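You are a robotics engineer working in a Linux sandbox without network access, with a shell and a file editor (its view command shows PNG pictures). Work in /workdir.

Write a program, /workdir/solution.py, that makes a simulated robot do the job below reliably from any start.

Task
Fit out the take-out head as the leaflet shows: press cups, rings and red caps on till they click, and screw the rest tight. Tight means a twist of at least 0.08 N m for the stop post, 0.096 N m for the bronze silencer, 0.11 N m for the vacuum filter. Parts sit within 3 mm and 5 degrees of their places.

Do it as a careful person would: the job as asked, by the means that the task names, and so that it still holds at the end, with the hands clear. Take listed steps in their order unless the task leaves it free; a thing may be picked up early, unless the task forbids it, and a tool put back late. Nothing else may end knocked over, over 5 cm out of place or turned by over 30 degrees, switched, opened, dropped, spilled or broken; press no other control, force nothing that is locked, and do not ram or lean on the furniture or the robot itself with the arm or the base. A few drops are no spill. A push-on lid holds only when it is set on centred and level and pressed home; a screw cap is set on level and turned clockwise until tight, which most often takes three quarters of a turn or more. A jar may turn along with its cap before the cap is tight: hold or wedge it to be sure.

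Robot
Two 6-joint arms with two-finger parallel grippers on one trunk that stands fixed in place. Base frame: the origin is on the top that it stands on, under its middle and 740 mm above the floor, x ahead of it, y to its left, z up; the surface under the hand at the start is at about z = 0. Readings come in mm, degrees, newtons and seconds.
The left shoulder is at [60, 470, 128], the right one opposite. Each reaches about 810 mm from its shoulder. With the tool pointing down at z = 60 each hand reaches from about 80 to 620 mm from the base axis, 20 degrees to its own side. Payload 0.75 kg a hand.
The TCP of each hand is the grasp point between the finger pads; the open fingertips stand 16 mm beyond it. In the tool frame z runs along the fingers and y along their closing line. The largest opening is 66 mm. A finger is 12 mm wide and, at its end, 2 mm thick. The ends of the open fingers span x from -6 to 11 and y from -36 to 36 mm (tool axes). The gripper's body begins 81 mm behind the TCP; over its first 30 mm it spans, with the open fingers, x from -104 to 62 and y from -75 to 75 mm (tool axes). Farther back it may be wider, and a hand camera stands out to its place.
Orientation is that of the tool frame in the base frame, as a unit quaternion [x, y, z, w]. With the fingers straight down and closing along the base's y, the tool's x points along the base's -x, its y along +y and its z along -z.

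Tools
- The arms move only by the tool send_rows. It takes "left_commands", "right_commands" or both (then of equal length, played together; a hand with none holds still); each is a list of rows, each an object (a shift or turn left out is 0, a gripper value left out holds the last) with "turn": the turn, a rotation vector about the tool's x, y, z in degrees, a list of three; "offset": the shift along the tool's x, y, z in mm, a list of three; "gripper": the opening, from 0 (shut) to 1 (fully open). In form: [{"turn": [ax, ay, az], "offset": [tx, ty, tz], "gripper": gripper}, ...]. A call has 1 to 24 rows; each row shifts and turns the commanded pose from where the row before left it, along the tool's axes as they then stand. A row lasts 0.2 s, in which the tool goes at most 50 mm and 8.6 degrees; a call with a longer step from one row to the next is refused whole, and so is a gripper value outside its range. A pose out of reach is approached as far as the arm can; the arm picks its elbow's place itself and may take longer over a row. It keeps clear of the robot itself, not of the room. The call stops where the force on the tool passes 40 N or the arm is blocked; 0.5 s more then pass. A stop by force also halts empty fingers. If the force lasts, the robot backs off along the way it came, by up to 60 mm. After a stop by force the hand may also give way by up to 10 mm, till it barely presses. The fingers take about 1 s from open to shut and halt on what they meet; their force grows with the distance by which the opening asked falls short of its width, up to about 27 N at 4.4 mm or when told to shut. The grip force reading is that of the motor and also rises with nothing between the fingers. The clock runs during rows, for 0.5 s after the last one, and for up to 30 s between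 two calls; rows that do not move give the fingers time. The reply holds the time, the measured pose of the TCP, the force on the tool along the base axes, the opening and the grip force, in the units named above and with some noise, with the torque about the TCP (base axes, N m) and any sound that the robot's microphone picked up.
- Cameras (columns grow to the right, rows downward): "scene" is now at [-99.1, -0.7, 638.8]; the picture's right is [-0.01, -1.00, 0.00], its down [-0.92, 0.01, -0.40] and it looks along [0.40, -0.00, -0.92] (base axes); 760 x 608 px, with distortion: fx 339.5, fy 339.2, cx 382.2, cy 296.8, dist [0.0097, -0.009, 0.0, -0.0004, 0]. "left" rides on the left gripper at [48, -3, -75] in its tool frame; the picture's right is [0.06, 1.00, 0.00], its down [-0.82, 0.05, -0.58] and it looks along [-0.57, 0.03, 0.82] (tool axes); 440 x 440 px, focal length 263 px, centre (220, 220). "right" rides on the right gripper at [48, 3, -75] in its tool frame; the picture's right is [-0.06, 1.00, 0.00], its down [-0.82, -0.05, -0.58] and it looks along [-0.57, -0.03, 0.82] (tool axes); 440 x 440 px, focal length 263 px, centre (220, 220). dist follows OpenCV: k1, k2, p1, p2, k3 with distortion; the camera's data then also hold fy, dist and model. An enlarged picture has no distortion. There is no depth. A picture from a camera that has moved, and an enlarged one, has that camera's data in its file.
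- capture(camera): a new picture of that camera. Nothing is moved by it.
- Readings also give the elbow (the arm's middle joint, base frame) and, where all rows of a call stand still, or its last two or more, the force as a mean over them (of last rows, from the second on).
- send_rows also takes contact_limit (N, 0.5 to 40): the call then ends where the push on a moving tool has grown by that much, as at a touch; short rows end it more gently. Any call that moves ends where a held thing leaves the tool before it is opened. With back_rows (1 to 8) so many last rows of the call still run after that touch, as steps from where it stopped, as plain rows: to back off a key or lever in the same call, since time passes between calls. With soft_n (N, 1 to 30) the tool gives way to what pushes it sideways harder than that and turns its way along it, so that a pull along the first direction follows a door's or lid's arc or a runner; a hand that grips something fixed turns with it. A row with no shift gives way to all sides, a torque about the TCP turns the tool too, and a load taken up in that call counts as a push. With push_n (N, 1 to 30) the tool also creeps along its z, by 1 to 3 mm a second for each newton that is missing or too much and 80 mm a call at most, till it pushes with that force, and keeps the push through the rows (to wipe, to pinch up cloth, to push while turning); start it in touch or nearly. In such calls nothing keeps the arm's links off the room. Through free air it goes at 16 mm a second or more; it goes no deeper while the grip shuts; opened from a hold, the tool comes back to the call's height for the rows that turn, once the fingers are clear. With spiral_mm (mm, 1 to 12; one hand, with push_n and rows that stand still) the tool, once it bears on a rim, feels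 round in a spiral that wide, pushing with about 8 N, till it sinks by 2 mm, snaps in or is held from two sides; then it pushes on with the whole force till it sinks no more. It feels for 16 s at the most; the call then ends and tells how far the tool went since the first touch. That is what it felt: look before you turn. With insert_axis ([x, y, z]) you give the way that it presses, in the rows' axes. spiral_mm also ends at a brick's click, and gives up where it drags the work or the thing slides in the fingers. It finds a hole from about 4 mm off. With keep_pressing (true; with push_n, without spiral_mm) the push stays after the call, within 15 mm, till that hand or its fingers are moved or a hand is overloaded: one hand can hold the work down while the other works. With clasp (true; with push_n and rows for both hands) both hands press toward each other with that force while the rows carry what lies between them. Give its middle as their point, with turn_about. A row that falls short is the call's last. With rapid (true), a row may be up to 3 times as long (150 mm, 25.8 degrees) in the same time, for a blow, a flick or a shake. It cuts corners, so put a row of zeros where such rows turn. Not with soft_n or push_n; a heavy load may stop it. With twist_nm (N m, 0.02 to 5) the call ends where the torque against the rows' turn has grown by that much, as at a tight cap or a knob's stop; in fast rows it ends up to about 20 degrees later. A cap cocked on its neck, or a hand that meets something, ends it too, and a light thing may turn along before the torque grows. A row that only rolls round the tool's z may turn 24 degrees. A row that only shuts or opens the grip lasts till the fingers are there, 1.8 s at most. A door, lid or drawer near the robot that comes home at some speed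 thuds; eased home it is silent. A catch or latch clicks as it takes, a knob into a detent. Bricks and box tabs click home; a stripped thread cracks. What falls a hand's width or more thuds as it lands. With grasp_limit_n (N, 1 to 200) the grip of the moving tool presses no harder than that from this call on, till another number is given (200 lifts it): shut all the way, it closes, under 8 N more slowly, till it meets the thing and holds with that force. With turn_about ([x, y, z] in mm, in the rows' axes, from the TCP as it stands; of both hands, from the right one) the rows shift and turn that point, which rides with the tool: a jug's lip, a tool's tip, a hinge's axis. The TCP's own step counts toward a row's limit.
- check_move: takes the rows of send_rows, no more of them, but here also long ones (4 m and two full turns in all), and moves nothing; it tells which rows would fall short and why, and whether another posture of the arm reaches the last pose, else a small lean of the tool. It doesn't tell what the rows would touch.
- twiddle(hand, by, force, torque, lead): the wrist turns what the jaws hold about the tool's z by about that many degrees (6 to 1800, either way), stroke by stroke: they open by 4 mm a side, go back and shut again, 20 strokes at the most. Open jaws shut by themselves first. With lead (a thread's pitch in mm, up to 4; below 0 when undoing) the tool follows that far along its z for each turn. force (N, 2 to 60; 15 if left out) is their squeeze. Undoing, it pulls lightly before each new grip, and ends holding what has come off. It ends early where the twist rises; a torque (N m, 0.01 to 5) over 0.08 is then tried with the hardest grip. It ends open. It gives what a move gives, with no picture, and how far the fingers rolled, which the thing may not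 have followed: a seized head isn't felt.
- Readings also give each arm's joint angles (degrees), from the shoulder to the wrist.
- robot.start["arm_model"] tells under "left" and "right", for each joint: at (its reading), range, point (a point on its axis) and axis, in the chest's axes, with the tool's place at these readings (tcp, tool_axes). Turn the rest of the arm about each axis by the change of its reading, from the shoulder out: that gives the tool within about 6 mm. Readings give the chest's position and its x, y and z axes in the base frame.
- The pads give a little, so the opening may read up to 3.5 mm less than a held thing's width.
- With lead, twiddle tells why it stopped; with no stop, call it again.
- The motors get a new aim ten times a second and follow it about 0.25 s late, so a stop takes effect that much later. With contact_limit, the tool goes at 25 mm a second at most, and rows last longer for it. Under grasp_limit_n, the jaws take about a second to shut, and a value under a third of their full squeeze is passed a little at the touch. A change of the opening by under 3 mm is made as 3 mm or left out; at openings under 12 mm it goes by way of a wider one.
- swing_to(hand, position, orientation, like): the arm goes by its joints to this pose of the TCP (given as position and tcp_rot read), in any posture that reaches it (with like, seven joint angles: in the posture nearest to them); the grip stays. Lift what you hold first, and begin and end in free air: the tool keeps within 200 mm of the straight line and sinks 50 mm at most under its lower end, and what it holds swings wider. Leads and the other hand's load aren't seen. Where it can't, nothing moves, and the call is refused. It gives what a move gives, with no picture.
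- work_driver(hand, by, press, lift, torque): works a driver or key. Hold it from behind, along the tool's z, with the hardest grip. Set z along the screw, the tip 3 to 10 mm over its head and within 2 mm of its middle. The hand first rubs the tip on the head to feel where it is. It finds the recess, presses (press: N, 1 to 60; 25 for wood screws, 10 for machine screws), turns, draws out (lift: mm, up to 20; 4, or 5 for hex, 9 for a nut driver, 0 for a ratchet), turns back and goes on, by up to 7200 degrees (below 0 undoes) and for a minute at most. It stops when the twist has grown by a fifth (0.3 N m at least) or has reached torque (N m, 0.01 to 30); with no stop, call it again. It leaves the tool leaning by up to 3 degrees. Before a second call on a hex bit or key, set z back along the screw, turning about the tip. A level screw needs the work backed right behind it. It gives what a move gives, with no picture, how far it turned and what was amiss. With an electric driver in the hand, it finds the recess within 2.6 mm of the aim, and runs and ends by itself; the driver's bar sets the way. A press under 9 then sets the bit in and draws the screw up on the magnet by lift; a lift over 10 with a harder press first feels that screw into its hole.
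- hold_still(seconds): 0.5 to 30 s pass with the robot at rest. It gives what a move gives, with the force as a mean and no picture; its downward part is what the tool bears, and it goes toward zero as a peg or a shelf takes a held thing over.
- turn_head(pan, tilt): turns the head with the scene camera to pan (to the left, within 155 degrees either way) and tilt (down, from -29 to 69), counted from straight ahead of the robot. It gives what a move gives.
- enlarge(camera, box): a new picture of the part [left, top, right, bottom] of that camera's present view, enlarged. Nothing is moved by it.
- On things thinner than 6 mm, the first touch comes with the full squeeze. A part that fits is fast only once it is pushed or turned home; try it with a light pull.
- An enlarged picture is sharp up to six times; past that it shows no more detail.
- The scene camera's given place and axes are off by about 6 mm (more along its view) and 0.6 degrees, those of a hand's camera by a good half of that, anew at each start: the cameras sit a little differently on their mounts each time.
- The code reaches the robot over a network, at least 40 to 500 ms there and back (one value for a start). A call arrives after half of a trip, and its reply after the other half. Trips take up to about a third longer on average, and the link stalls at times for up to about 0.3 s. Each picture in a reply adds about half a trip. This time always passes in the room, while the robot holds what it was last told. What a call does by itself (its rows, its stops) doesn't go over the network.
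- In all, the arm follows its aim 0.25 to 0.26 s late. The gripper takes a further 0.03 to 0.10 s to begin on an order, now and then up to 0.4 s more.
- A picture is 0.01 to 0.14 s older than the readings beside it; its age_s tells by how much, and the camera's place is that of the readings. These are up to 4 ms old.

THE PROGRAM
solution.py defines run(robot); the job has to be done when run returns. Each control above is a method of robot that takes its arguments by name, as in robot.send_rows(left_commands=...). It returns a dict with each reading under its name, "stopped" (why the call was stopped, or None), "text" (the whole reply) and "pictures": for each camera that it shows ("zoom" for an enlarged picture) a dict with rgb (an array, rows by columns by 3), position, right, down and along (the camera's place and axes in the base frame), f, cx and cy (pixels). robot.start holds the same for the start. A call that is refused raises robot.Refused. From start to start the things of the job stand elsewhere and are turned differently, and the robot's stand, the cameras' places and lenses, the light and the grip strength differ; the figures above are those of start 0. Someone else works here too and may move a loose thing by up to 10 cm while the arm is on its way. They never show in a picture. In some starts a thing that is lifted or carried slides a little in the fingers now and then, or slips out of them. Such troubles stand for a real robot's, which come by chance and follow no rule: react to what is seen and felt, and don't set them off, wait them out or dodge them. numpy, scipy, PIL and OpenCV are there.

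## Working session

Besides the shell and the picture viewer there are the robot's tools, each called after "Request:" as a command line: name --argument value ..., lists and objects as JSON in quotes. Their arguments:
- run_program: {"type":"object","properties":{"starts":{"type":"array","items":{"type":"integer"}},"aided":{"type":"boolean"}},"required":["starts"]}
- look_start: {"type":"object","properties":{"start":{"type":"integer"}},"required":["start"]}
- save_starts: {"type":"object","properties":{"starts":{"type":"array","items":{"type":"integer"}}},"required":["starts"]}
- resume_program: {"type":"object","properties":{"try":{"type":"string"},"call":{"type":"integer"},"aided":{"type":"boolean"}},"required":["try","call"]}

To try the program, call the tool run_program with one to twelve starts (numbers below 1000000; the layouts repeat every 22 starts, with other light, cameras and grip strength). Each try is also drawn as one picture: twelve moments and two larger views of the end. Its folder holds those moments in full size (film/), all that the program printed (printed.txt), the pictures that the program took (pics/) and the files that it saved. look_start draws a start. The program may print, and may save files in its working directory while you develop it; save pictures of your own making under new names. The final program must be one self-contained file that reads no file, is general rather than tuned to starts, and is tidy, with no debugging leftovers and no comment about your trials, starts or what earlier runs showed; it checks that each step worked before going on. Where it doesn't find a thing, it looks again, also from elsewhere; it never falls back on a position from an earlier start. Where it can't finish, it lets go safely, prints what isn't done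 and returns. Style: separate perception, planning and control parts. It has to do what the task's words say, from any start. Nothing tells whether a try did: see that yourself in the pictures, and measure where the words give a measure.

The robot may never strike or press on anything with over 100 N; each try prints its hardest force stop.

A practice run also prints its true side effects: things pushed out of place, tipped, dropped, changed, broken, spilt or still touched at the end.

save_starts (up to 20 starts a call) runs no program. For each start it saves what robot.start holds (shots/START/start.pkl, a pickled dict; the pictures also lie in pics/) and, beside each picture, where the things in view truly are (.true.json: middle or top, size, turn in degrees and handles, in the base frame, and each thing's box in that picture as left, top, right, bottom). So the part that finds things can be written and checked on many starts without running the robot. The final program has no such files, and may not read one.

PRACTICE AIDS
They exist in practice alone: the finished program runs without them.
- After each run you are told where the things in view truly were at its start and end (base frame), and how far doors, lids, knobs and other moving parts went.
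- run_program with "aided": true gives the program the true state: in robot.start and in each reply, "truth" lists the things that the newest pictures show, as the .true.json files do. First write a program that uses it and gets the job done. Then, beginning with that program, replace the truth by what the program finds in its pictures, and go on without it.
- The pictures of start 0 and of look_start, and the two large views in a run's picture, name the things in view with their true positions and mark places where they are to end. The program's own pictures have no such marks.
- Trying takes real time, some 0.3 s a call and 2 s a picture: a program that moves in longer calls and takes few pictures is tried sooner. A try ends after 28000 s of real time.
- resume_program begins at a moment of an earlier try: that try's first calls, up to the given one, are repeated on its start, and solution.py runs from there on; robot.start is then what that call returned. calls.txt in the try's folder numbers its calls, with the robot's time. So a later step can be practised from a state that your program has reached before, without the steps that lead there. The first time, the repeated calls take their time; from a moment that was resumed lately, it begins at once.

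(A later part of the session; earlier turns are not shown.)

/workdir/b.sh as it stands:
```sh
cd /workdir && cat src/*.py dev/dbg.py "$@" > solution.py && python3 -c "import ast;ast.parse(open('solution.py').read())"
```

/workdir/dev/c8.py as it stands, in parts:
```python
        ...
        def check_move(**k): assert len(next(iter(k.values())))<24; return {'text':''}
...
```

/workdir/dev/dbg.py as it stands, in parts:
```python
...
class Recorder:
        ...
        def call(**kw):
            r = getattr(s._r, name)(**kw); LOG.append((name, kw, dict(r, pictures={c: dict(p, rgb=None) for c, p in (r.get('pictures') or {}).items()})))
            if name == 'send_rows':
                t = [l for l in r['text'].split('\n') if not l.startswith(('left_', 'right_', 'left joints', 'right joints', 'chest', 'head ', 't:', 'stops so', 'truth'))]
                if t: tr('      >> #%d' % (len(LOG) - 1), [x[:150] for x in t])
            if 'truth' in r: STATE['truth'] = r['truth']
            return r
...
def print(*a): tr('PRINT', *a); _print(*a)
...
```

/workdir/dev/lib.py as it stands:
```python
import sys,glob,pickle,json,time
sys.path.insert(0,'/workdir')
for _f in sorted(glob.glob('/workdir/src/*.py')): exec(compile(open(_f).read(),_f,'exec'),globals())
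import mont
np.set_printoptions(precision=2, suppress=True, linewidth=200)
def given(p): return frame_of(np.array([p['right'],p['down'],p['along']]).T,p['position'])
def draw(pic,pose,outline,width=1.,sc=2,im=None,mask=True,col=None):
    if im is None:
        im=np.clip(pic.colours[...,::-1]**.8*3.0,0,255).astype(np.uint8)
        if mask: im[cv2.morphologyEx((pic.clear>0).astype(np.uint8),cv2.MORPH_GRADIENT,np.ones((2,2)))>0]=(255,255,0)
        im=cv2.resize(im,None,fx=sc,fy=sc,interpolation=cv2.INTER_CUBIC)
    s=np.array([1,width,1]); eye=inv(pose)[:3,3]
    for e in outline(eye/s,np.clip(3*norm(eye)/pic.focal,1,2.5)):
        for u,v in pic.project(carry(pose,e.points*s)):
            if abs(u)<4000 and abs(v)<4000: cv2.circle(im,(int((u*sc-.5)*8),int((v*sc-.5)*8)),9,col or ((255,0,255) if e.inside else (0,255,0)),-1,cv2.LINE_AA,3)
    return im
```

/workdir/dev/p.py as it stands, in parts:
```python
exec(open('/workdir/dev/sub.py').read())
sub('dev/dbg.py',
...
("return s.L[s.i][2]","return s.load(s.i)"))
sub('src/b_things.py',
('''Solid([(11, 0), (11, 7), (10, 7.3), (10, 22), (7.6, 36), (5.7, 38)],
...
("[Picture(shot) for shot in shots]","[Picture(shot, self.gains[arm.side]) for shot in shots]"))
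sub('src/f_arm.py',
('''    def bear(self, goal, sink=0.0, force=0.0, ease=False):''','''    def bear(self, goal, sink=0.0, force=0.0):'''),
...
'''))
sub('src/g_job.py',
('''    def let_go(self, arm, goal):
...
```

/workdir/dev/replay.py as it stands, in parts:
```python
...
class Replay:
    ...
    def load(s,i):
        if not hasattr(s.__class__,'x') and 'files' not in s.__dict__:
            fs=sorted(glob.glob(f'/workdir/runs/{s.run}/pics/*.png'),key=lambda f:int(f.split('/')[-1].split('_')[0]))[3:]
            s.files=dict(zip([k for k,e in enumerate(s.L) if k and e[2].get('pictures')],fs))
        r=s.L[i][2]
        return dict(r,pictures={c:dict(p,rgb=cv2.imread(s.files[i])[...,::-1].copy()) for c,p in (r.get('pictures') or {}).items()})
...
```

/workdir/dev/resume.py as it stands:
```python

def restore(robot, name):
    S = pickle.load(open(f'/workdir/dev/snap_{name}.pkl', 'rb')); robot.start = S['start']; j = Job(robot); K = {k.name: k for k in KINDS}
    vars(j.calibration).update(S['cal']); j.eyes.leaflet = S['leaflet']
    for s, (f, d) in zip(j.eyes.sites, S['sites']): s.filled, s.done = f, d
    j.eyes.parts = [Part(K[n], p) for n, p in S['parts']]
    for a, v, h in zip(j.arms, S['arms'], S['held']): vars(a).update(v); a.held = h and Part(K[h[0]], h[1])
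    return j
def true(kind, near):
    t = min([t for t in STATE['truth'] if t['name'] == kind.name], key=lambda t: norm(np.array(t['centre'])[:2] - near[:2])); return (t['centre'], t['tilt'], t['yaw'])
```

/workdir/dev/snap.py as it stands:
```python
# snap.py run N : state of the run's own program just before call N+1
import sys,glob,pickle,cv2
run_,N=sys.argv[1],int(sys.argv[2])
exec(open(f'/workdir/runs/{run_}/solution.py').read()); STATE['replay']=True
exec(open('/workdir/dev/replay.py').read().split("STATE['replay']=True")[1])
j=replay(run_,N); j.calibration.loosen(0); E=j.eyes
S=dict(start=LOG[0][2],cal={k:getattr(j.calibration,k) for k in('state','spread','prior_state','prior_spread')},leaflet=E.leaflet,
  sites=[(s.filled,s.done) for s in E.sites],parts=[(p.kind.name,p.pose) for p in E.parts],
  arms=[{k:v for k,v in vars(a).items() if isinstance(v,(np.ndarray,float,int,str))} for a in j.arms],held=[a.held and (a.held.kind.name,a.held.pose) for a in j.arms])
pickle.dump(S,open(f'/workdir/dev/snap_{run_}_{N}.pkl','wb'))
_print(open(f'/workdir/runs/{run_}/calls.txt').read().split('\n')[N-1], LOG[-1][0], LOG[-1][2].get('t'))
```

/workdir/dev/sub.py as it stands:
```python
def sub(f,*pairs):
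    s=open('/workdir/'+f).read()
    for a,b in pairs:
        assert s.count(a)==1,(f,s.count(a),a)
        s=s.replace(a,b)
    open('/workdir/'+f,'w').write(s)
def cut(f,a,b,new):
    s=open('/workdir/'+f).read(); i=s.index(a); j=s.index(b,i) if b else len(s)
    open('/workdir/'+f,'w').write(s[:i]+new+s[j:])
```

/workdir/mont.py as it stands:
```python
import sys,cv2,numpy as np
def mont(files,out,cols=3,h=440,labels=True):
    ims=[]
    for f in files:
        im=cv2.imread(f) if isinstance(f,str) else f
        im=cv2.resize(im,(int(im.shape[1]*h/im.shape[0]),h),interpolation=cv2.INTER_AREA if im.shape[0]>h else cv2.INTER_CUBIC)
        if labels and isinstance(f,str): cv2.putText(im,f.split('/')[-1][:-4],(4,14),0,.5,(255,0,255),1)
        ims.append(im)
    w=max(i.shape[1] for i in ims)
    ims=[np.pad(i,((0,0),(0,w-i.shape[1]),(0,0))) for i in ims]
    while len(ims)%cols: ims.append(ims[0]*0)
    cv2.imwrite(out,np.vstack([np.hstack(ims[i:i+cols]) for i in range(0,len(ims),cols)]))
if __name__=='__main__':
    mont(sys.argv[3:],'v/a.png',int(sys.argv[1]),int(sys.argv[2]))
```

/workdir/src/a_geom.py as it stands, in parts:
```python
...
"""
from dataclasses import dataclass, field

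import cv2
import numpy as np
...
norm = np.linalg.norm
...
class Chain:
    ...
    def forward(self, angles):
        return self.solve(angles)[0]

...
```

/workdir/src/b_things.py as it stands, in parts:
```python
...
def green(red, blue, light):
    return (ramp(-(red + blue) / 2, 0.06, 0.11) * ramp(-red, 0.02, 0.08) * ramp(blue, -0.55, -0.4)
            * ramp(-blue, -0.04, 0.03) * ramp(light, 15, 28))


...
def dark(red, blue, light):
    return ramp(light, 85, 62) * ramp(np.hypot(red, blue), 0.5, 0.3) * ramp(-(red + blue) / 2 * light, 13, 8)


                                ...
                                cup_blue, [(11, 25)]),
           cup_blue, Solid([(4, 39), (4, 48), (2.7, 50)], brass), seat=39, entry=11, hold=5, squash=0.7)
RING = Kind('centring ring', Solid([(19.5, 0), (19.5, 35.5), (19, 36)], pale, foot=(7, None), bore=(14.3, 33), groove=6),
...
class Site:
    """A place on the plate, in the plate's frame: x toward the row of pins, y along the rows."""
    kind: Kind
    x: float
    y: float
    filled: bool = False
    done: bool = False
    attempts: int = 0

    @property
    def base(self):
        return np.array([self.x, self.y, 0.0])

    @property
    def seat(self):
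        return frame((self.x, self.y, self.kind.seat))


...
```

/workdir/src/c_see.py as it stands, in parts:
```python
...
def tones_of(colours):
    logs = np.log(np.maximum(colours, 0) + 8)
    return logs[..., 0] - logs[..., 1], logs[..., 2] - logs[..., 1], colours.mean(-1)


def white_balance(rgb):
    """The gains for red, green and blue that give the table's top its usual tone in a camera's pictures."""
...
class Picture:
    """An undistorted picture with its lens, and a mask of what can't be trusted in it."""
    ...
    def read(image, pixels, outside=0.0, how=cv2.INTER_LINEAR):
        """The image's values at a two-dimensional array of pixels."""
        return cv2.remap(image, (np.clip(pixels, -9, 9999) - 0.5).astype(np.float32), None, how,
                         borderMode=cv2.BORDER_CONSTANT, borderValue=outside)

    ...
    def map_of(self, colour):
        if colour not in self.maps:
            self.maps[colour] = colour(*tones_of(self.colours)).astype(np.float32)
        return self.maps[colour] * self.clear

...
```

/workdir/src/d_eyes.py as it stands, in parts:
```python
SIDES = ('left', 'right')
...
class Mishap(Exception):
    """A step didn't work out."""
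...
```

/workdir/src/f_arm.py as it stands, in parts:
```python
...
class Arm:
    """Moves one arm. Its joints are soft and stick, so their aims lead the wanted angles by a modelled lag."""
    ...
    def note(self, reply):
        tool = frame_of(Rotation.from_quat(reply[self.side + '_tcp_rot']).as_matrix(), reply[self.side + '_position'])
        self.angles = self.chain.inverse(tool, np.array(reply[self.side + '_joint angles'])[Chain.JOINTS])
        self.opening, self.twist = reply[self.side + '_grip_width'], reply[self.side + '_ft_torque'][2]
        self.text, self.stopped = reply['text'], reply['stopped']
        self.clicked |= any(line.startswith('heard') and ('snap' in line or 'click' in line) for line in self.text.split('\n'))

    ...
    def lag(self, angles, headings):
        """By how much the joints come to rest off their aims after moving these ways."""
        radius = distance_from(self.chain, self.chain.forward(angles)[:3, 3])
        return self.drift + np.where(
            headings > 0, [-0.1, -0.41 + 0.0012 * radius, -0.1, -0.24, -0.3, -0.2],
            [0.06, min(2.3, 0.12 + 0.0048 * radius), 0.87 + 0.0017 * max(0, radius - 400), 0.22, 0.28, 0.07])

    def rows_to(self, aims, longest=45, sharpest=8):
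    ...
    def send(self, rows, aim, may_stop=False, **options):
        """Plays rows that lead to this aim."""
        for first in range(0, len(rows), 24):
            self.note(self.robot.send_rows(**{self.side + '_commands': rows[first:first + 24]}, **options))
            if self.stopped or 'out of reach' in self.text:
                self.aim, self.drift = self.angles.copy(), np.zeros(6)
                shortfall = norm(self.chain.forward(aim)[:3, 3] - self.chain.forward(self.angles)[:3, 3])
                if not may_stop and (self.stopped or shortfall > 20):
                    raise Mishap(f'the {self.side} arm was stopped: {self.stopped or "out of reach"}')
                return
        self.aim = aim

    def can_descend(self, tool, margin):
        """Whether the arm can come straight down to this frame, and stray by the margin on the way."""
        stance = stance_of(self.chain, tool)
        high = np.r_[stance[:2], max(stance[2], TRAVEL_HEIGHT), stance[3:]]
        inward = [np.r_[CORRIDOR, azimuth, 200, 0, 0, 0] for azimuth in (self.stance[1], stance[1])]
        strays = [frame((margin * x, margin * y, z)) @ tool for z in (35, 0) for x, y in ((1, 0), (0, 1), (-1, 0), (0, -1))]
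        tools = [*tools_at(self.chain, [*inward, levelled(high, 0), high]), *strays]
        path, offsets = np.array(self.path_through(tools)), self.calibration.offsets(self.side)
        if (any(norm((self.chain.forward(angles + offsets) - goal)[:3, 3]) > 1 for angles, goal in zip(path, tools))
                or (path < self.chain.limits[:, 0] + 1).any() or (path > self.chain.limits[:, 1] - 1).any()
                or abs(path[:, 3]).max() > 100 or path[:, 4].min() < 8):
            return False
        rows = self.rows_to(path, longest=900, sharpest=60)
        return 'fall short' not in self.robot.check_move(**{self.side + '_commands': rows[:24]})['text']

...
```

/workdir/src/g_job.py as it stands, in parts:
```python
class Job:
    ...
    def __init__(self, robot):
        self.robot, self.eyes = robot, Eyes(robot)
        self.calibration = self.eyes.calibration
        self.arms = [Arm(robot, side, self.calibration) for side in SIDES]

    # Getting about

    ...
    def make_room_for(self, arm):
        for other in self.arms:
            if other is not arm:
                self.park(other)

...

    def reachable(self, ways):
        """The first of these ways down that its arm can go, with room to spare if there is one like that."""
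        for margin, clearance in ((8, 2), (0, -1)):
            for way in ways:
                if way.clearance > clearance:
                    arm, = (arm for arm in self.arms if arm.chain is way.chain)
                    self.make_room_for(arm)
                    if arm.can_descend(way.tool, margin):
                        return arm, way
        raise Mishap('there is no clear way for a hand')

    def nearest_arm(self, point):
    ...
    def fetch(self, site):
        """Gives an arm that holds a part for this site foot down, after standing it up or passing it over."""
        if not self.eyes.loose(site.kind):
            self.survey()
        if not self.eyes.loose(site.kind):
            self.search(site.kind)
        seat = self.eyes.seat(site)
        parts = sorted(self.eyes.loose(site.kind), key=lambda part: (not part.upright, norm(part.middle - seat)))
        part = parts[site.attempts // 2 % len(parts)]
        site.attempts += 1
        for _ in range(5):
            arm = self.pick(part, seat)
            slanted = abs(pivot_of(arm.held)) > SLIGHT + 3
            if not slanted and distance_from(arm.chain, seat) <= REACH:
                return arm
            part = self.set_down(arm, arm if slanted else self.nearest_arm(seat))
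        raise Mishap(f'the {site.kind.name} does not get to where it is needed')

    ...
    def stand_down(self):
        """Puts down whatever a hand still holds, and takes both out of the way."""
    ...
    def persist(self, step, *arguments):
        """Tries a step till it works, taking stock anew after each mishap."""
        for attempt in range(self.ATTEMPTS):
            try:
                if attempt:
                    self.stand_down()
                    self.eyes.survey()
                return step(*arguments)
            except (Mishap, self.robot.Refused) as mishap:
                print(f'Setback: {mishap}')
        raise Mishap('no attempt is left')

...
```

```bash
cd /workdir; python3 - <<'E'
import pickle,numpy as np
L=pickle.load(open('/workdir/runs/023_start8/log.pkl','rb'))
for i in (520,521,522,523):
    print(i,[{k:np.round(v,1).tolist() for k,v in c.items()} for c in L[i][1]['right_commands']][:3])
print('\n'.join(l[:200] for l in L[521][2]['text'].split('\n') if not l.startswith('truth')))
E
grep -l swing_to dev/*.py; cat dev/x1.py | head -40; python3 dev/snap.py 023_start8 520
```

```text
520 [{'offset': [6.1, 2.2, -1.8], 'turn': [-0.4, 0.6, -0.4]}, {'offset': [6.1, -6.3, 22.7], 'turn': [0.1, 0.7, 0.9]}, {'offset': [-10.3, -1.7, 5.9], 'turn': [0.3, -0.9, 0.3]}]
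521 [{'offset': [13.2, 2.6, -9.7], 'turn': [-0.8, 1.7, -1.0]}, {'offset': [4.6, -0.2, -4.9], 'turn': [0.0, 0.4, -0.2]}, {'offset': [2.2, -0.7, -3.2], 'turn': [0.1, 0.1, 0.0]}]
522 [{'offset': [16.9, 4.2, -14.5], 'turn': [-1.2, 2.2, -0.9]}, {'offset': [1.7, 0.0, -2.6], 'turn': [0.0, 0.0, -0.0]}, {'offset': [2.2, 0.0, -3.5], 'turn': [0.0, 0.0, -0.0]}]
523 [{'offset': [16.9, 4.2, -14.5], 'turn': [-1.2, 2.2, -0.9]}, {'offset': [1.7, 0.0, -2.6], 'turn': [0.0, 0.0, -0.0]}, {'offset': [2.2, 0.0, -3.5], 'turn': [0.0, 0.0, -0.0]}]
t: 795.0
left_position: [289.3, 463.6, 232.1]
left_tcp_rot: [-0.011, 1.0, -0.017, 0.012]
left_force: [-3.2, 0.4, -1.5]
left_ft_torque: [-0.02, -0.1, 0.0]
left_grip_width: 25.0
left_grip_force: 0.0
left_joint angles: [-0.1, -25.5, 0.0, 114.1, 2.0, 90.0, 1.1]
left_elbow: [-16.1, 470.0, 424.1]
right_position: [17.8, -77.6, 26.9]
right_tcp_rot: [0.445, 0.855, 0.132, -0.23]
right_force: [-1.3, -1.3, -3.5]
right_ft_torque: [0.22, -0.16, -0.16]
right_grip_width: 36.4
right_grip_force: 0.1
right_joint angles: [87.6, 8.0, 0.0, 128.7, 45.8, 24.1, 103.4]
right_elbow: [64.0, -369.0, 417.0]
right hand out of reach, approached as far as the arm can: row 1 (row 1: the arm would meet the robot's body; short by 5.0 mm and 1.0 degrees)
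right joints allow a turn about the tool's z of: [50.0, 0.0]
chest position: [0.1, -0.0, 128.0]
chest axes: [[1.0, 0.0, 0.0], [0.0, 1.0, 0.0], [0.0, 0.0, 1.0]]
head pan, tilt: [11.3, 59.4]
dev/base.py
dev/x.py
def _run(robot):
    j=restore(robot,'021_start0_100'); a=j.arms[1]; site=j.eyes.sites[0]
    goal=placing(a.chain,a.held,carry(j.eyes.plate,site.seat[:3,3]),0)
    def show(m): tr(m,'h %.1f w %.1f'%(a.tool[2,3]-goal[2,3],a.opening),LOG[-1][2]['right_grip_force'],LOG[-1][2]['right_force'],true(CUP,a.tool[:3,3]))
    a.settle(raised(goal,13),.6); show('settled')
    for f in (15,10,6,3,200,6):
        a.send([{'gripper':0.}],a.aim,may_stop=True,grasp_limit_n=f); show('limit %d'%f)
    for i in range(6): a.bear(goal,sink=2); show('low')
    a.send([{'gripper':0.}],a.aim,may_stop=True,grasp_limit_n=200); show('full')
    j.press(a,goal,20); show('pressed')
replay ends (521, 'send_rows')
520 794.1 s send_rows send_rows 794.1
```

```bash
cd /workdir; cat > solution.py <<'E'
import numpy as np
def run(robot):
    def show(m, r): print(m, r['t'], r['right_position'], r['right_joint angles'], r['stopped'], [l[:160] for l in r['text'].split('\n') if l.startswith(('right hand', 'swing', 'the '))])
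    show('start', robot.start)
    for d in ([3,0,0],[-3,0,0],[0,0,-3],[0,3,0],[0,-3,0]):
        print(d, robot.check_move(right_commands=[{'offset': d}])['text'][:150])
    r = robot.send_rows(right_commands=[{'offset': [0, 0, -10]}] * 6); show('back', r)
    for i in range(2):
        r = robot.swing_to(hand='right', position=r['right_position'], orientation=r['right_tcp_rot'], like=r['right_joint angles']); show('swing', r)
    print(r['text'][-600:])
    r = robot.send_rows(right_commands=[{'offset': [0, 0, -10]}] * 3); show('back', r)
E
```

```text
(no output)
```

Request:
resume_program --try "023_start8" --call 521

```text
start 8: the program ran to its end; ended at 802 s after 9 calls; force stops 0; side effects: none; picture: runs/025_start8/film.png
truly, at the start (base frame, mm): take-out head plate middle [179.0, 61.0, 25.0], turned -99.0 degrees; suction cup middle [213.0, 458.0, 13.0], turned -66.0 degrees; centring ring middle [183.0, -187.0, 18.0], turned -88.0 degrees; suction cup middle [371.0, 302.0, 13.0], turned -89.0 degrees; centring ring middle [184.0, -249.0, 18.0], turned -115.0 degrees; suction cup middle [120.0, 309.0, 13.0], turned -69.0 degrees; centring ring middle [243.0, -153.0, 18.0], turned -82.0 degrees; suction cup middle [292.0, 266.0, 13.0], turned -87.0 degrees; centring ring middle [176.0, -315.0, 18.0], turned -103.0 degrees; blanking cap middle [147.0, 252.0, 10.0], turned -129.0 degrees; stop post middle [30.0, 210.0, 21.0], turned -85.0 degrees; blanking cap middle [192.0, 244.0, 10.0], turned -108.0 degrees; stop post middle [61.0, 155.0, 21.0], turned -104.0 degrees; bronze silencer middle [12.0, -77.0, 19.0], turned -85.0 degrees; vacuum filter middle [71.0, 271.0, 20.0], turned -109.0 degrees; insulating tape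 middle [580.0, -470.0, 10.0], turned -90.0 degrees
truly, at the end (base frame, mm): take-out head plate middle [179.0, 60.0, 25.0], turned -99.0 degrees; suction cup middle [167.0, 166.0, 52.0], turned -132.0 degrees; centring ring middle [136.0, -36.0, 50.0], turned -75.0 degrees; suction cup middle [157.0, 98.0, 52.0], turned -153.0 degrees; centring ring middle [157.0, 98.0, 50.0], turned 78.0 degrees; suction cup middle [146.0, 31.0, 52.0], turned -47.0 degrees; centring ring middle [146.0, 31.0, 50.0], turned -58.0 degrees; suction cup middle [136.0, -36.0, 52.0], turned -83.0 degrees; centring ring middle [167.0, 166.0, 50.0], turned 117.0 degrees; blanking cap middle [218.0, 77.0, 42.0], turned -130.0 degrees; stop post middle [30.0, 210.0, 21.0], turned -85.0 degrees; blanking cap middle [212.0, 33.0, 42.0], turned -135.0 degrees; stop post middle [61.0, 155.0, 21.0], turned -104.0 degrees; bronze silencer middle [12.0, -77.0, 19.0], turned -85.0 degrees; vacuum filter middle [71.0, 271.0, 20.0], turned -109.0 degrees; leaflet middle [394.0, -8.0, 133.0], turned -89.0 degrees
start 795.0 [17.7, -77.7, 27.0] [87.6, 8.0, 0.0, 128.7, 45.8, 24.1, 103.4] None ["right hand out of reach, approached as far as the arm can: row 1 (row 1: the arm would meet the robot's body; short by 5.0 mm and 1.0 degrees)"]
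[3, 0, 0] right hand would fall short: row 1 (row 1: the arm would meet the robot's body; short by 3.0 mm and 0.0 degrees; no clear posture reaches the last pos
[-3, 0, 0] every row is in reach
[0, 0, -3] every row is in reach
[0, 3, 0] every row is in reach
[0, -3, 0] every row is in reach
back 798.2 [33.6, -101.6, 76.8] [84.2, -2.7, 0.0, 130.1, 35.9, 32.8, 111.6] None []
swing 799.1 [33.7, -103.0, 76.0] [84.2, -2.8, 0.0, 130.2, 35.8, 32.9, 111.7] None []
swing 800.1 [33.7, -103.1, 75.8] [84.2, -2.7, 0.0, 130.3, 35.8, 32.9, 111.7] None []
 -1.8]
left_ft_torque: [0.0, -0.03, -0.04]
left_grip_width: 25.0
left_grip_force: 0.0
left_joint angles: [-0.1, -25.5, 0.0, 114.1, 1.9, 90.0, 1.2]
left_elbow: [-14.9, 469.9, 423.9]
right_position: [33.7, -103.1, 75.8]
right_tcp_rot: [0.443, 0.857, 0.131, -0.228]
right_force: [0.4, 0.3, 4.1]
right_ft_torque: [0.01, 0.03, -0.05]
right_grip_width: 36.4
right_grip_force: 0.1
right_joint angles: [84.2, -2.7, 0.0, 130.3, 35.8, 32.9, 111.7]
right_elbow: [65.1, -425.0, 431.1]
chest position: [0.1, -0.0, 128.0]
chest axes: [[1.0, 0.0, 0.0], [0.0, 1.0, 0.0], [0.0, 0.0, 1.0]]
head pan, tilt: [11.3, 59.4]
back 801.4 [41.7, -116.7, 90.8] [82.2, -6.3, 0.0, 130.3, 32.5, 38.0, 114.0] None []
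```

```bash
cd /workdir; python3 - <<'E'
exec(open('dev/sub.py').read())
sub('src/b_things.py',("entry=11, hold=5, squash=0.7","entry=11, hold=7.5, squash=0.7"))
sub('src/a_geom.py',("from dataclasses import dataclass, field\n","from dataclasses import dataclass\nfrom itertools import islice\n"))
sub('src/f_arm.py',
('''            if self.stopped or 'out of reach' in self.text:
                self.aim, self.drift = self.angles.copy(), np.zeros(6)
                shortfall = norm(self.chain.forward(aim)[:3, 3] - self.chain.forward(self.angles)[:3, 3])
                if not may_stop and (self.stopped or shortfall > 20):
                    raise Mishap(f'the {self.side} arm was stopped: {self.stopped or "out of reach"}')
                return
        self.aim = aim
''','''            if self.stopped or 'out of reach' in self.text:
                self.aim, self.drift = self.angles.copy(), np.zeros(6)
                if may_stop:
                    return
                reason = self.stopped or 'out of reach'
                if not self.stopped:
                    self.back_off()
                raise Mishap(f'the {self.side} arm was stopped: {reason}')
        self.aim = aim

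    def back_off(self):
        """Draws the hand back along its fingers, and makes its aim the pose where it then is."""
        reply = self.robot.send_rows(**{self.side + '_commands': [{'offset': [0, 0, -10]}] * 5})
        self.note(reply)
        self.aim = self.angles.copy()
        self.robot.swing_to(hand=self.side, position=reply[self.side + '_position'],
                            orientation=reply[self.side + '_tcp_rot'], like=reply[self.side + '_joint angles'])
'''),
('''        rows = self.rows_to(path, longest=900, sharpest=60)
''','''        rising = [angles - self.lag(angles, -np.ones(6)) for angles in path[-4:]]
        rows = self.rows_to([*path, *rising], longest=900, sharpest=60)
'''))
sub('src/g_job.py',
('''    def reachable(self, ways):
        """The first of these ways down that its arm can go, with room to spare if there is one like that."""
        for margin, clearance in ((8, 2), (0, -1)):
            for way in ways:
                if way.clearance > clearance:
                    arm, = (arm for arm in self.arms if arm.chain is way.chain)
                    self.make_room_for(arm)
                    if arm.can_descend(way.tool, margin):
                        return arm, way
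        raise Mishap('there is no clear way for a hand')
''','''    def open_ways(self, ways):
        """Those of these ways down that their arms can go, each with its arm; first those with room to spare."""
        for margin, clearance in ((8, 2), (4, 2), (0, -1)):
            for way in ways:
                if way.clearance > clearance:
                    arm, = (arm for arm in self.arms if arm.chain is way.chain)
                    self.make_room_for(arm)
                    if arm.can_descend(way.tool, margin):
                        yield arm, way

    def reachable(self, ways):
        """The best open way with its arm; after setbacks a later one, so as not to fail alike again."""
        found = list(islice(self.open_ways(ways), max(self.setbacks, 1)))
        if not found:
            raise Mishap('there is no clear way for a hand')
        return found[-1]
'''),
('''        self.arms = [Arm(robot, side, self.calibration) for side in SIDES]
''','''        self.arms = [Arm(robot, side, self.calibration) for side in SIDES]
        self.setbacks = 0
'''),
('''        part = parts[site.attempts // 2 % len(parts)]
        site.attempts += 1
''','''        part = parts[self.setbacks // 2 % len(parts)]
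'''),
('''        for attempt in range(self.ATTEMPTS):
            try:
                if attempt:
''','''        for self.setbacks in range(self.ATTEMPTS):
            try:
                if self.setbacks:
'''))
sub('src/b_things.py',("    attempts: int = 0\n",""))
E
grep -n "field" src/*.py; grep -c "out of reach" runs/023*/trace.txt runs/021*/trace.txt | grep -v ":0"; python3 dev/snap.py 023_start8 509; cat > dev/x1.py <<'E'
def _run(robot):
    j=restore(robot,'023_start8_509')
    for site in j.eyes.sites:
        if not site.done: j.persist(j.fit,site)
    j.stand_down()
E
./b.sh dev/resume.py dev/x1.py
```

```text
runs/023_start8/trace.txt:16
runs/021_start8/trace.txt:6
replay ends (510, 'send_rows')
509 773.8 s enlarge enlarge None
```

```bash
cd /workdir; python3 - <<'E'
exec(open('dev/sub.py').read())
sub('src/g_job.py',('''        for self.setbacks in range(self.ATTEMPTS):
            try:
                if self.setbacks:
''','''        for attempt in range(self.ATTEMPTS):
            self.setbacks = attempt
            try:
                if attempt:
'''))
E
./b.sh dev/resume.py dev/x1.py
```

```text
(no output)
```

Request:
resume_program --try "023_start8" --call 509 --aided true

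```text
start 8: the program crashed; ended at 1460 s after 377 calls; force stops 0; side effects: none; picture: runs/026_start8/film.png
truly, at the start (base frame, mm): take-out head plate middle [179.0, 61.0, 25.0], turned -99.0 degrees; suction cup middle [213.0, 458.0, 13.0], turned -66.0 degrees; centring ring middle [183.0, -187.0, 18.0], turned -88.0 degrees; suction cup middle [371.0, 302.0, 13.0], turned -89.0 degrees; centring ring middle [184.0, -249.0, 18.0], turned -115.0 degrees; suction cup middle [120.0, 309.0, 13.0], turned -69.0 degrees; centring ring middle [243.0, -153.0, 18.0], turned -82.0 degrees; suction cup middle [292.0, 266.0, 13.0], turned -87.0 degrees; centring ring middle [176.0, -315.0, 18.0], turned -103.0 degrees; blanking cap middle [147.0, 252.0, 10.0], turned -129.0 degrees; stop post middle [30.0, 210.0, 21.0], turned -85.0 degrees; blanking cap middle [192.0, 244.0, 10.0], turned -108.0 degrees; stop post middle [61.0, 155.0, 21.0], turned -104.0 degrees; bronze silencer middle [12.0, -77.0, 19.0], turned -85.0 degrees; vacuum filter middle [71.0, 271.0, 20.0], turned -109.0 degrees; insulating tape middle [580.0, -470.0, 10.0], turned -90.0 degrees
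truly, at the end (base frame, mm): take-out head plate middle [183.0, 60.0, 25.0], turned -99.0 degrees; suction cup middle [172.0, 165.0, 52.0], turned -133.0 degrees; centring ring middle [139.0, -36.0, 50.0], turned -75.0 degrees; suction cup middle [161.0, 98.0, 52.0], turned -153.0 degrees; centring ring middle [161.0, 98.0, 50.0], turned 78.0 degrees; suction cup middle [150.0, 31.0, 52.0], turned -48.0 degrees; centring ring middle [150.0, 31.0, 50.0], turned -58.0 degrees; suction cup middle [139.0, -36.0, 52.0], turned -83.0 degrees; centring ring middle [172.0, 165.0, 50.0], turned 117.0 degrees; blanking cap middle [222.0, 76.0, 42.0], turned -130.0 degrees; stop post middle [199.0, -68.0, 53.0], turned 43.0 degrees; blanking cap middle [215.0, 32.0, 42.0], turned -136.0 degrees; stop post middle [259.0, 3.0, 21.0], turned 159.0 degrees; bronze silencer middle [207.0, -17.0, 51.0], turned -35.0 degrees; vacuum filter middle [230.0, 123.0, 52.0], turned 63.0 degrees; leaflet middle [394.0, -8.0, 133.0], turned -89.0 degrees
Setback: the stop post is not where it was
Setback: the stop post is not where it was
Setback: the stop post is not where it was
Setback: the stop post is not where it was
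Setback: the stop post is not where it was
Setback: the stop post is not where it was
Setback: the stop post is not where it was
Setback: the stop post is not where it was
Setback: the stop post is not where it was
cpu 27 s
Traceback (most recent call last):
  File "solution.py", line 1888, in run
    try: _run(Recorder(robot))
         ~~~~^^^^^^^^^^^^^^^^^
  File "solution.py", line 1909, in _run
    if not site.done: j.persist(j.fit,site)
                      ~~~~~~~~~^^^^^^^^^^^^
  File "solution.py", line 1816, in persist
    raise Mishap('no attempt is left')
<run_path>.Mishap: no attempt is left
```

```bash
cd /workdir; grep -v "bear\|roll [-0-9]* roll\|plan_route\|plan_stroke" runs/026_start8/trace.txt | sed 's/ plate \[.*//; s/ drift.*//' | cut -c1-150 | head -150
```

```text
#1 fit =========== bronze silencer (36, -72) t=774
#1 pick silencer q1.00 [  8.6 -77.1  18.9]
   #10 reachable right roll -15 lean -40 place None clr 16.2 cost 9.5 rank 13
   #15 settle miss [-0.12  0.3  -0.83]
   #16 sight_around silencer q0.98 [  6.6 -75.4  19.9] moved [-1.99  1.73  1.02] n=4
   #19 settle miss [-0.82  0.07  0.15]
   #20 sight_again silencer q0.98 [  6.7 -76.9  19.4] sup 0.96 len 142 m 196 w 1.00 step [ 0.01 -1.52 -0.47  0.05  0.11  0.  ]
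   #22 settle miss [-0.1  -0.32  0.08]
   #23 sight_again silencer q0.98 [  6.7 -77.4  19.7] sup 0.98 len 145 m 200 w 1.00 step [-0.02 -0.49  0.29 -0.02  0.1  -0.  ]
   #25 pick right w 19.6 held [15.29  0.   23.6 ] pivot -40
#26 set_down right for right
   #26 reachable right roll -90 lean 0 place [ 336. -420.    0.] clr 37.3 cost -40.7 rank 0
   #31 settle miss [ 0.35 -0.49  0.42]
   #32 sight_held True foot [14.99 -0.   23.83] pivot -39.5 sup 0.75 len 109 m 164 w 1.00 step [ 0.05  0.    0.01 -0.01 -0.18  0.  ]
   #33 settle miss [ 0.01 -0.13  0.17]
   #39 set_down silencer q1.00 [ 336. -420.   19.]
#40 pick silencer q1.00 [ 336. -420.   19.]
   #40 reachable right roll 0 lean 0 place None clr 43.5 cost -10.6 rank 0
   #43 settle miss [ 0.82  2.47 -0.81]
   #44 sight_around silencer q0.94 [ 335.6 -422.4   19.7] moved [-0.38 -2.39  0.67] n=4
   #45 settle miss [-0.28 -0.37 -0.08]
   #46 sight_again silencer q0.94 [ 335.6 -422.3   19.6] sup 0.98 len 129 m 213 w 1.00 step [-0.01  0.15 -0.07  0.05 -0.08 -0.  ]
   #48 pick right w 19.6 held [-0.84  0.   28.21] pivot 0
   #51 settle miss [-1.55 -2.39 -2.53]
   #53 sight_held True foot [-0.94  0.12 28.37] pivot 0.4 sup 0.75 len 97 m 176 w 1.00 step [ 0.02  0.02  0.02  0.03 -0.07  0.  ]
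   #53 sight_plate right True sup 0.97 len 199 m 209 w 1.00 step [ 0.12  0.19  0.93  0.32  0.04 -0.01]
   #64 settle miss [0.62 0.18 0.76]
   #65 sight_held True foot [-1.52  0.07 28.5 ] pivot 1.3 sup 0.67 len 87 m 160 w 1.00 step [ 0.02  0.   -0.03  0.01  0.   -0.  ]
      >> #84 ['stopped in row 11 (right hand): the torque grew by the amount asked; the commanded pose is now the measured one']
   #92 sight_plate right True sup 0.91 len 274 m 367 w 1.00 step [ 1.59  0.8  -0.31  0.16  0.05  0.45]
   #92 sight_fitted gap 0.01 sup 0.68 len 85 m 158 w 1.00 step [ 0.12 -0.08 -9.5  -0.03 -0.56 -0.  ]
#93 fit =========== vacuum filter (36, 70) t=939
#93 pick filter q1.00 [ 69.3 270.1  20.5]
   #95 reachable left roll 0 lean 0 place None clr 31.1 cost -11.0 rank 0
   #98 settle miss [-0.51  0.33 -4.08]
   #99 sight_around filter q1.00 [ 68.3 270.3  21.5] moved [-1.05  0.16  1.02] n=3
   #104 settle miss [-0.6   0.8   0.36]
   #105 sight_again filter q1.00 [ 67.6 270.1  21.2] sup 0.84 len 140 m 198 w 1.00 step [-0.69 -0.28 -0.28 -0.18  0.09 -0.  ]
   #107 pick left w 27.5 held [-1.38 -0.   29.65] pivot 0
   #110 settle miss [-3.38 -0.04  2.8 ]
   #112 sight_held True foot [-1.41 -0.01 29.88] pivot 0.3 sup 0.57 len 78 m 167 w 1.00 step [-0.   -0.    0.   -0.    0.01 -0.  ]
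   #112 sight_plate left True sup 1.00 len 235 m 261 w 1.00 step [-0.12  0.36  0.94 -0.1  -0.39 -0.07]
   #115 settle miss [0.27 0.05 0.6 ]
   #116 sight_held True foot [-1.36 -0.01 29.86] pivot 0.3 sup 0.64 len 89 m 177 w 1.00 step [-0.   -0.    0.   -0.01 -0.    0.  ]
      >> #135 ['stopped in row 12 (left hand): the torque grew by the amount asked; the commanded pose is now the measured one']
   #144 sight_plate left True sup 0.96 len 726 m 885 w 1.00 step [ 2.22 -0.69 -0.38 -0.28  0.23 -0.68]
   #144 sight_fitted gap -0.15 sup 0.88 len 134 m 197 w 1.00 step [ 0.05 -0.19 -9.98 -0.12 -0.04  0.  ]
#145 fit =========== stop post (36, -124) t=1037
#145 pick post q1.00 [ 58.8 155.7  20.8]
   #145 reachable left roll 0 lean 0 place None clr 16.3 cost -0.4 rank 0
   #151 settle miss [ 0.43 -0.55  0.17]
   #152 sight_around post q1.00 [ 57.1 155.   21.1] moved [-1.7  -0.63  0.35] n=2
   #153 settle miss [ 0.69 -0.03  1.48]
   #154 sight_again post q1.00 [ 56.6 155.5  22.3] sup 0.89 len 129 m 194 w 1.00 step [-0.56  0.39  1.2  -0.1   0.14 -0.  ]
   #156 pick left w 17.5 held [-0.03 -0.   28.08] pivot 0
#157 set_down left for right
   #157 reachable left roll -120 lean 0 place [252.   0.   0.] clr 12.0 cost -26.6 rank 0
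   #160 settle miss [0.87 1.58 0.27]
   #161 sight_held True foot [ 0.02 -0.14 28.36] pivot 0.1 sup 0.98 len 43 m 121 w 1.00 step [-0.07 -0.03  0.18 -0.04 -0.12 -0.  ]
   #162 settle miss [0.24 0.23 0.09]
   #168 set_down post q1.00 [252.   0.  21.]
#169 pick post q1.00 [252.   0.  21.]
   #171 reachable right roll 105 lean 0 place None clr 12.5 cost -6.8 rank 0
   #177 settle miss [0.43 0.28 0.84]
PRINT Setback: the stop post is not where it was
   #184 sight_plate scene True sup 0.98 len 1000 m 1470 w 1.00 step [ 0.28 -0.43  0.34 -0.08  0.29  0.41]
   #184 survey
      post q1.00 [ 27.5 210.7  20.8]
      post q0.88 [255.9   1.4  20.7]
#185 fit =========== stop post (36, -124) t=1109
#185 pick post q0.88 [255.9   1.4  20.7]
   #185 reachable right roll 90 lean 0 place None clr 12.2 cost -7.2 rank 0
   #188 settle miss [ 0.13 -0.25 -0.15]
PRINT Setback: the stop post is not where it was
   #194 sight_plate scene True sup 0.98 len 1000 m 1468 w 1.00 step [ 0.31 -0.41  0.2  -0.06  0.25  0.42]
   #194 survey
      post q1.00 [ 27.5 210.7  20.7]
      post q0.88 [255.9   1.4  20.7]
#195 fit =========== stop post (36, -124) t=1129
#195 pick post q1.00 [ 27.5 210.7  20.7]
   #196 reachable left roll 15 lean 0 place None clr 42.7 cost -0.3 rank 1
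   #201 settle miss [ 0.51  0.05 -0.76]
   #202 sight_around post q0.99 [ 26.7 209.9  21.1] moved [-0.72 -0.81  0.34] n=2
   #207 settle miss [-0.54 -0.51  0.26]
   #208 sight_again post q0.99 [ 26.1 210.3  22.5] sup 0.92 len 133 m 192 w 1.00 step [-0.62  0.36  1.39 -0.13  0.05 -0.  ]
   #210 settle miss [0.05 0.6  0.5 ]
   #211 sight_again post q0.99 [ 26.  210.3  22.7] sup 0.90 len 131 m 195 w 1.00 step [-0.13  0.01  0.22 -0.1  -0.01  0.  ]
   #213 pick left w 17.5 held [-0.41 -0.   27.48] pivot 0
#214 set_down left for right
   #215 reachable left roll -45 lean 0 place [ 84. -96.   0.] clr 15.7 cost -23.5 rank 1
   #219 settle miss [-1.29 -0.44  4.74]
   #220 sight_held True foot [-0.67 -0.07 27.87] pivot 0.1 sup 0.77 len 33 m 120 w 1.00 step [ 0.01 -0.01 -0.01 -0.01  0.01  0.  ]
   #223 settle miss [ 0.14  1.1  -1.7 ]
   #229 set_down post q1.00 [ 84. -96.  21.]
#230 pick post q1.00 [ 84. -96.  21.]
   #233 reachable right roll -45 lean 0 place None clr 14.6 cost -9.0 rank 1
   #238 settle miss [-0.04  0.01 -0.08]
   #239 sight_around post q0.97 [ 86.6 -97.4  20.1] moved [ 2.61 -1.37 -0.87] n=2
   #246 settle miss [-0.85  0.6  -0.16]
   #247 sight_again post q0.97 [ 85.9 -97.7  21.3] sup 0.88 len 127 m 174 w 1.00 step [-0.7  -0.3   1.2  -0.05 -0.07 -0.  ]
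   #249 settle miss [-0.01  0.21 -0.32]
   #250 sight_again post q0.97 [ 85.8 -97.7  21.6] sup 0.89 len 129 m 185 w 1.00 step [-0.07 -0.05  0.25  0.07 -0.09  0.  ]
   #252 pick right w 17.5 held [ 1.    0.   26.93] pivot 0
   #257 settle miss [-0.32 -1.02 -0.64]
   #259 sight_held True foot [ 0.7   0.05 27.17] pivot 0.4 sup 1.00 len 45 m 117 w 1.00 step [-0.07  0.01  0.25  0.03 -0.21  0.  ]
   #259 sight_plate right True sup 0.94 len 160 m 240 w 1.00 step [ 0.06 -0.38 -0.02 -0.06 -0.21 -0.15]
   #260 settle miss [0.51 0.15 0.91]
   #261 sight_held True foot [ 0.78  0.11 27.02] pivot 0.5 sup 1.00 len 45 m 117 w 1.00 step [ 0.    0.01 -0.02  0.01  0.02  0.  ]
      >> #279 ['stopped in row 11 (right hand): the torque grew by the amount asked; the commanded pose is now the measured one']
   #285 sight_plate right True sup 0.97 len 242 m 291 w 1.00 step [ 0.21 -1.04  0.06  0.01  0.14 -0.18]
   #285 sight_fitted gap -0.95 sup 0.98 len 132 m 184 w 1.00 step [  0.45   0.06 -10.64  -0.09  -0.46  -0.  ]
#286 fit =========== stop post (36, 124) t=1299
#286 pick post q0.88 [255.9   1.4  20.7]
   #288 reachable left roll -105 lean 0 place None clr 11.8 cost -6.6 rank 0
   #294 settle miss [ 1.41 -0.01  1.19]
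PRINT Setback: the stop post is not where it was
   #301 sight_plate scene True sup 0.98 len 1085 m 1586 w 1.00 step [ 0.57 -0.9   0.24 -0.03  0.2   0.51]
   #301 survey
      post q0.88 [255.8   1.4  20.7]
#302 fit =========== stop post (36, 124) t=1331
#302 pick post q0.88 [255.8   1.4  20.7]
   #302 reachable left roll -120 lean 0 place None clr 14.5 cost -6.5 rank 0
   #306 settle miss [-0.15 -1.03  0.67]
PRINT Setback: the stop post is not where it was
   #313 sight_plate scene True sup 0.98 len 1088 m 1601 w 1.00 step [ 0.57 -0.9   0.2  -0.02  0.19  0.51]
   #313 survey
      post q0.86 [255.7   1.4  20.7]
#314 fit =========== stop post (36, 124) t=1356
#314 pick post q0.86 [255.7   1.4  20.7]
   #315 reachable left roll -105 lean 0 place None clr 11.5 cost -6.3 rank 1
   #319 settle miss [ 0.23 -0.51 -0.53]
PRINT Setback: the stop post is not where it was
   #326 sight_plate scene True sup 0.98 len 1085 m 1593 w 1.00 step [ 0.6  -0.9   0.14 -0.03  0.16  0.51]
   #326 survey
      post q0.86 [255.7   1.4  20.7]
#327 fit =========== stop post (36, 124) t=1379
#327 pick post q0.86 [255.7   1.4  20.7]
   #329 reachable left roll -135 lean 0 place None clr 12.2 cost -6.1 rank 2
   #333 settle miss [ 0.34 -1.04 -0.11]
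PRINT Setback: the stop post is not where it was
   #340 sight_plate scene True sup 0.98 len 1088 m 1599 w 1.00 step [ 0.59 -0.9   0.13 -0.02  0.14  0.51]
   #340 survey
      post q0.88 [255.8   1.4  20.7]
#341 fit =========== stop post (36, 124) t=1405
#341 pick post q0.88 [255.8   1.4  20.7]
   #344 reachable left roll -90 lean 0 place None clr 5.7 cost -0.9 rank 3
   #347 settle miss [-1.    1.1  -1.02]
PRINT Setback: the stop post is not where it was
   #353 sight_plate scene True sup 0.98 len 1088 m 1592 w 1.00 step [ 0.58 -0.9   0.14 -0.02  0.14  0.51]
   #353 survey
```

```bash
cd /workdir; cat > dev/pic.py <<'E'
# pic.py RUN call... : montage of the pictures of these calls -> v/a.png
import sys,glob,pickle,cv2,numpy as np
def files(run):
    L=pickle.load(open(f'/workdir/runs/{run}/log.pkl','rb'))
    fs=sorted(glob.glob(f'/workdir/runs/{run}/pics/*.png'),key=lambda f:int(f.split('/')[-1].split('_')[0]))
    ks=[k for k,e in enumerate(L) if k and e[2].get('pictures')]
    return L,dict(zip(ks,fs[-len(ks):]))
if __name__=='__main__':
    L,F=files(sys.argv[1]); ims=[cv2.resize(cv2.imread(F[int(k)]),(500,500)) for k in sys.argv[2:]]
    while len(ims)%3 and len(ims)>3: ims.append(ims[0]*0)
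    cv2.imwrite('/workdir/v/a.png',np.vstack([np.hstack(ims[i:i+3]) for i in range(0,len(ims),3)]))
E
python3 dev/pic.py 026_start8 178 295 348
```

```text
(no output)
```

View /workdir/v/a.png

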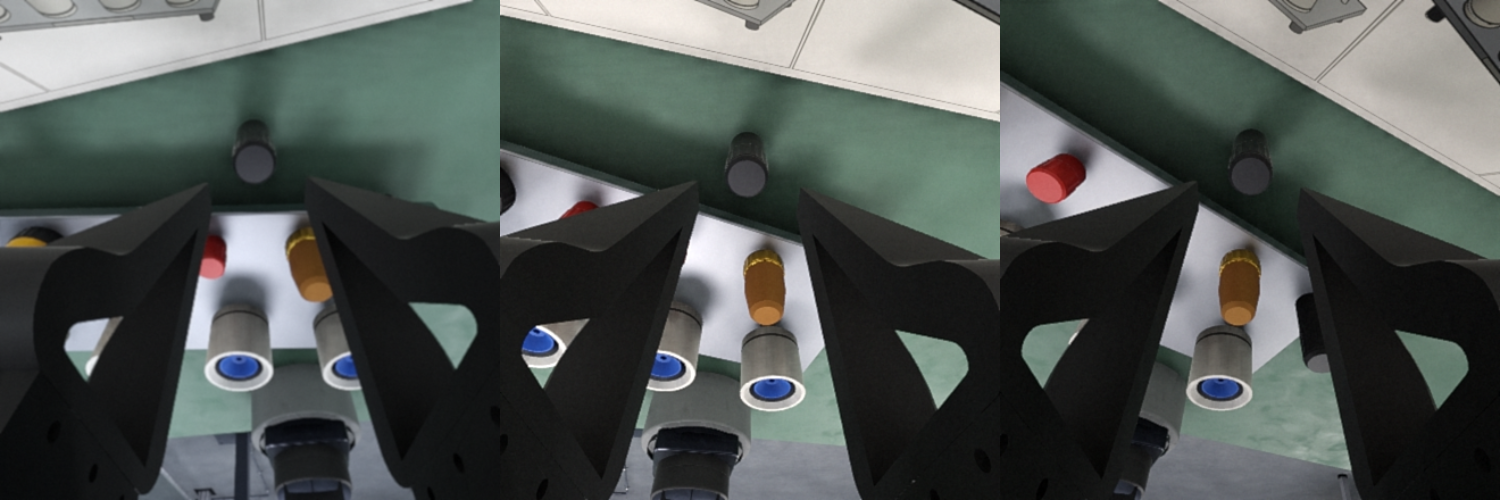

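```bash
cd /workdir; cat > dev/d5.py <<'E'
exec(open('/workdir/dev/lib.py').read())
from dev.pic import files
L,F=files('026_start8'); S=pickle.load(open('dev/snap_023_start8_509.pkl','rb'))['start']
ims=[]
for k,cam in ((178,'right'),(295,'left'),(348,'left')):
    d=dict(L[k][2]['pictures'][cam],rgb=cv2.imread(F[k])[...,::-1]); g=white_balance(S['pictures'][cam]['rgb']); p=Picture(d,g)
    ims.append(cv2.resize((p.map_of(dark)*255).astype(np.uint8),(500,500)))
    print(cam,g)
    for name,(u,v) in dict(top=(255,162),side=(255,135),shadow=(205,170),shadow2=(300,175),lit=(400,110),finger=(120,300)).items():
        u,v=int(u*.88)-(6 if k>200 and name in('top','side') else 0),int(v*.88)+(10 if k>200 else 0)
        c=p.colours[v-1:v+2,u-1:u+2].mean((0,1)); print('  ',name,c,np.array(tones_of(c)),dark(*tones_of(c)).round(2),green(*tones_of(c)).round(2))
cv2.imwrite('v/a.png',np.hstack(ims))
E
python3 dev/d5.py
```

```text
right [1.09 1.03 0.97]
   top [65.54 63.88 65.65] [ 0.02  0.02 65.02] 0.87 0.0
   side [37.85 40.9  36.84] [-0.06 -0.09 38.53] 1.0 0.23
   shadow [39.94 52.27 43.11] [-0.23 -0.16 45.11] 0.82 1.0
   shadow2 [30.37 42.34 34.08] [-0.27 -0.18 35.6 ] 0.87 1.0
   lit [107.97 131.76 112.46] [ -0.19  -0.15 117.39] 0.0 1.0
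   finger [23.67 23.04 22.79] [ 0.02 -0.01 23.17] 1.0 0.0
left [1.11 1.09 1.06]
   top [73.24 71.44 73.85] [ 0.02  0.03 72.84] 0.53 0.0
   side [42.94 45.1  40.19] [-0.04 -0.1  42.74] 1.0 0.07
   shadow [32.3  41.58 34.49] [-0.21 -0.15 36.12] 1.0 1.0
   shadow2 [45.81 57.42 47.52] [-0.2  -0.16 50.25] 0.79 1.0
   lit [112.7  137.08 117.29] [ -0.18  -0.15 122.36] 0.0 1.0
   finger [26.42 25.79 24.71] [ 0.02 -0.03 25.64] 1.0 0.0
left [1.11 1.09 1.06]
   top [55.78 54.61 56.53] [ 0.02  0.03 55.64] 1.0 0.0
   side [29.77 33.73 29.44] [-0.1  -0.11 30.98] 1.0 0.88
   shadow [21.63 28.46 23.21] [-0.21 -0.16 24.43] 1.0 0.73
   shadow2 [44.51 56.26 46.68] [-0.2  -0.16 49.15] 0.81 1.0
   lit [211.64 202.6  190.77] [  0.04  -0.06 201.67] 0.0 0.0
   finger [19.32 19.54 18.22] [-0.01 -0.05 19.03] 1.0 0.0
```

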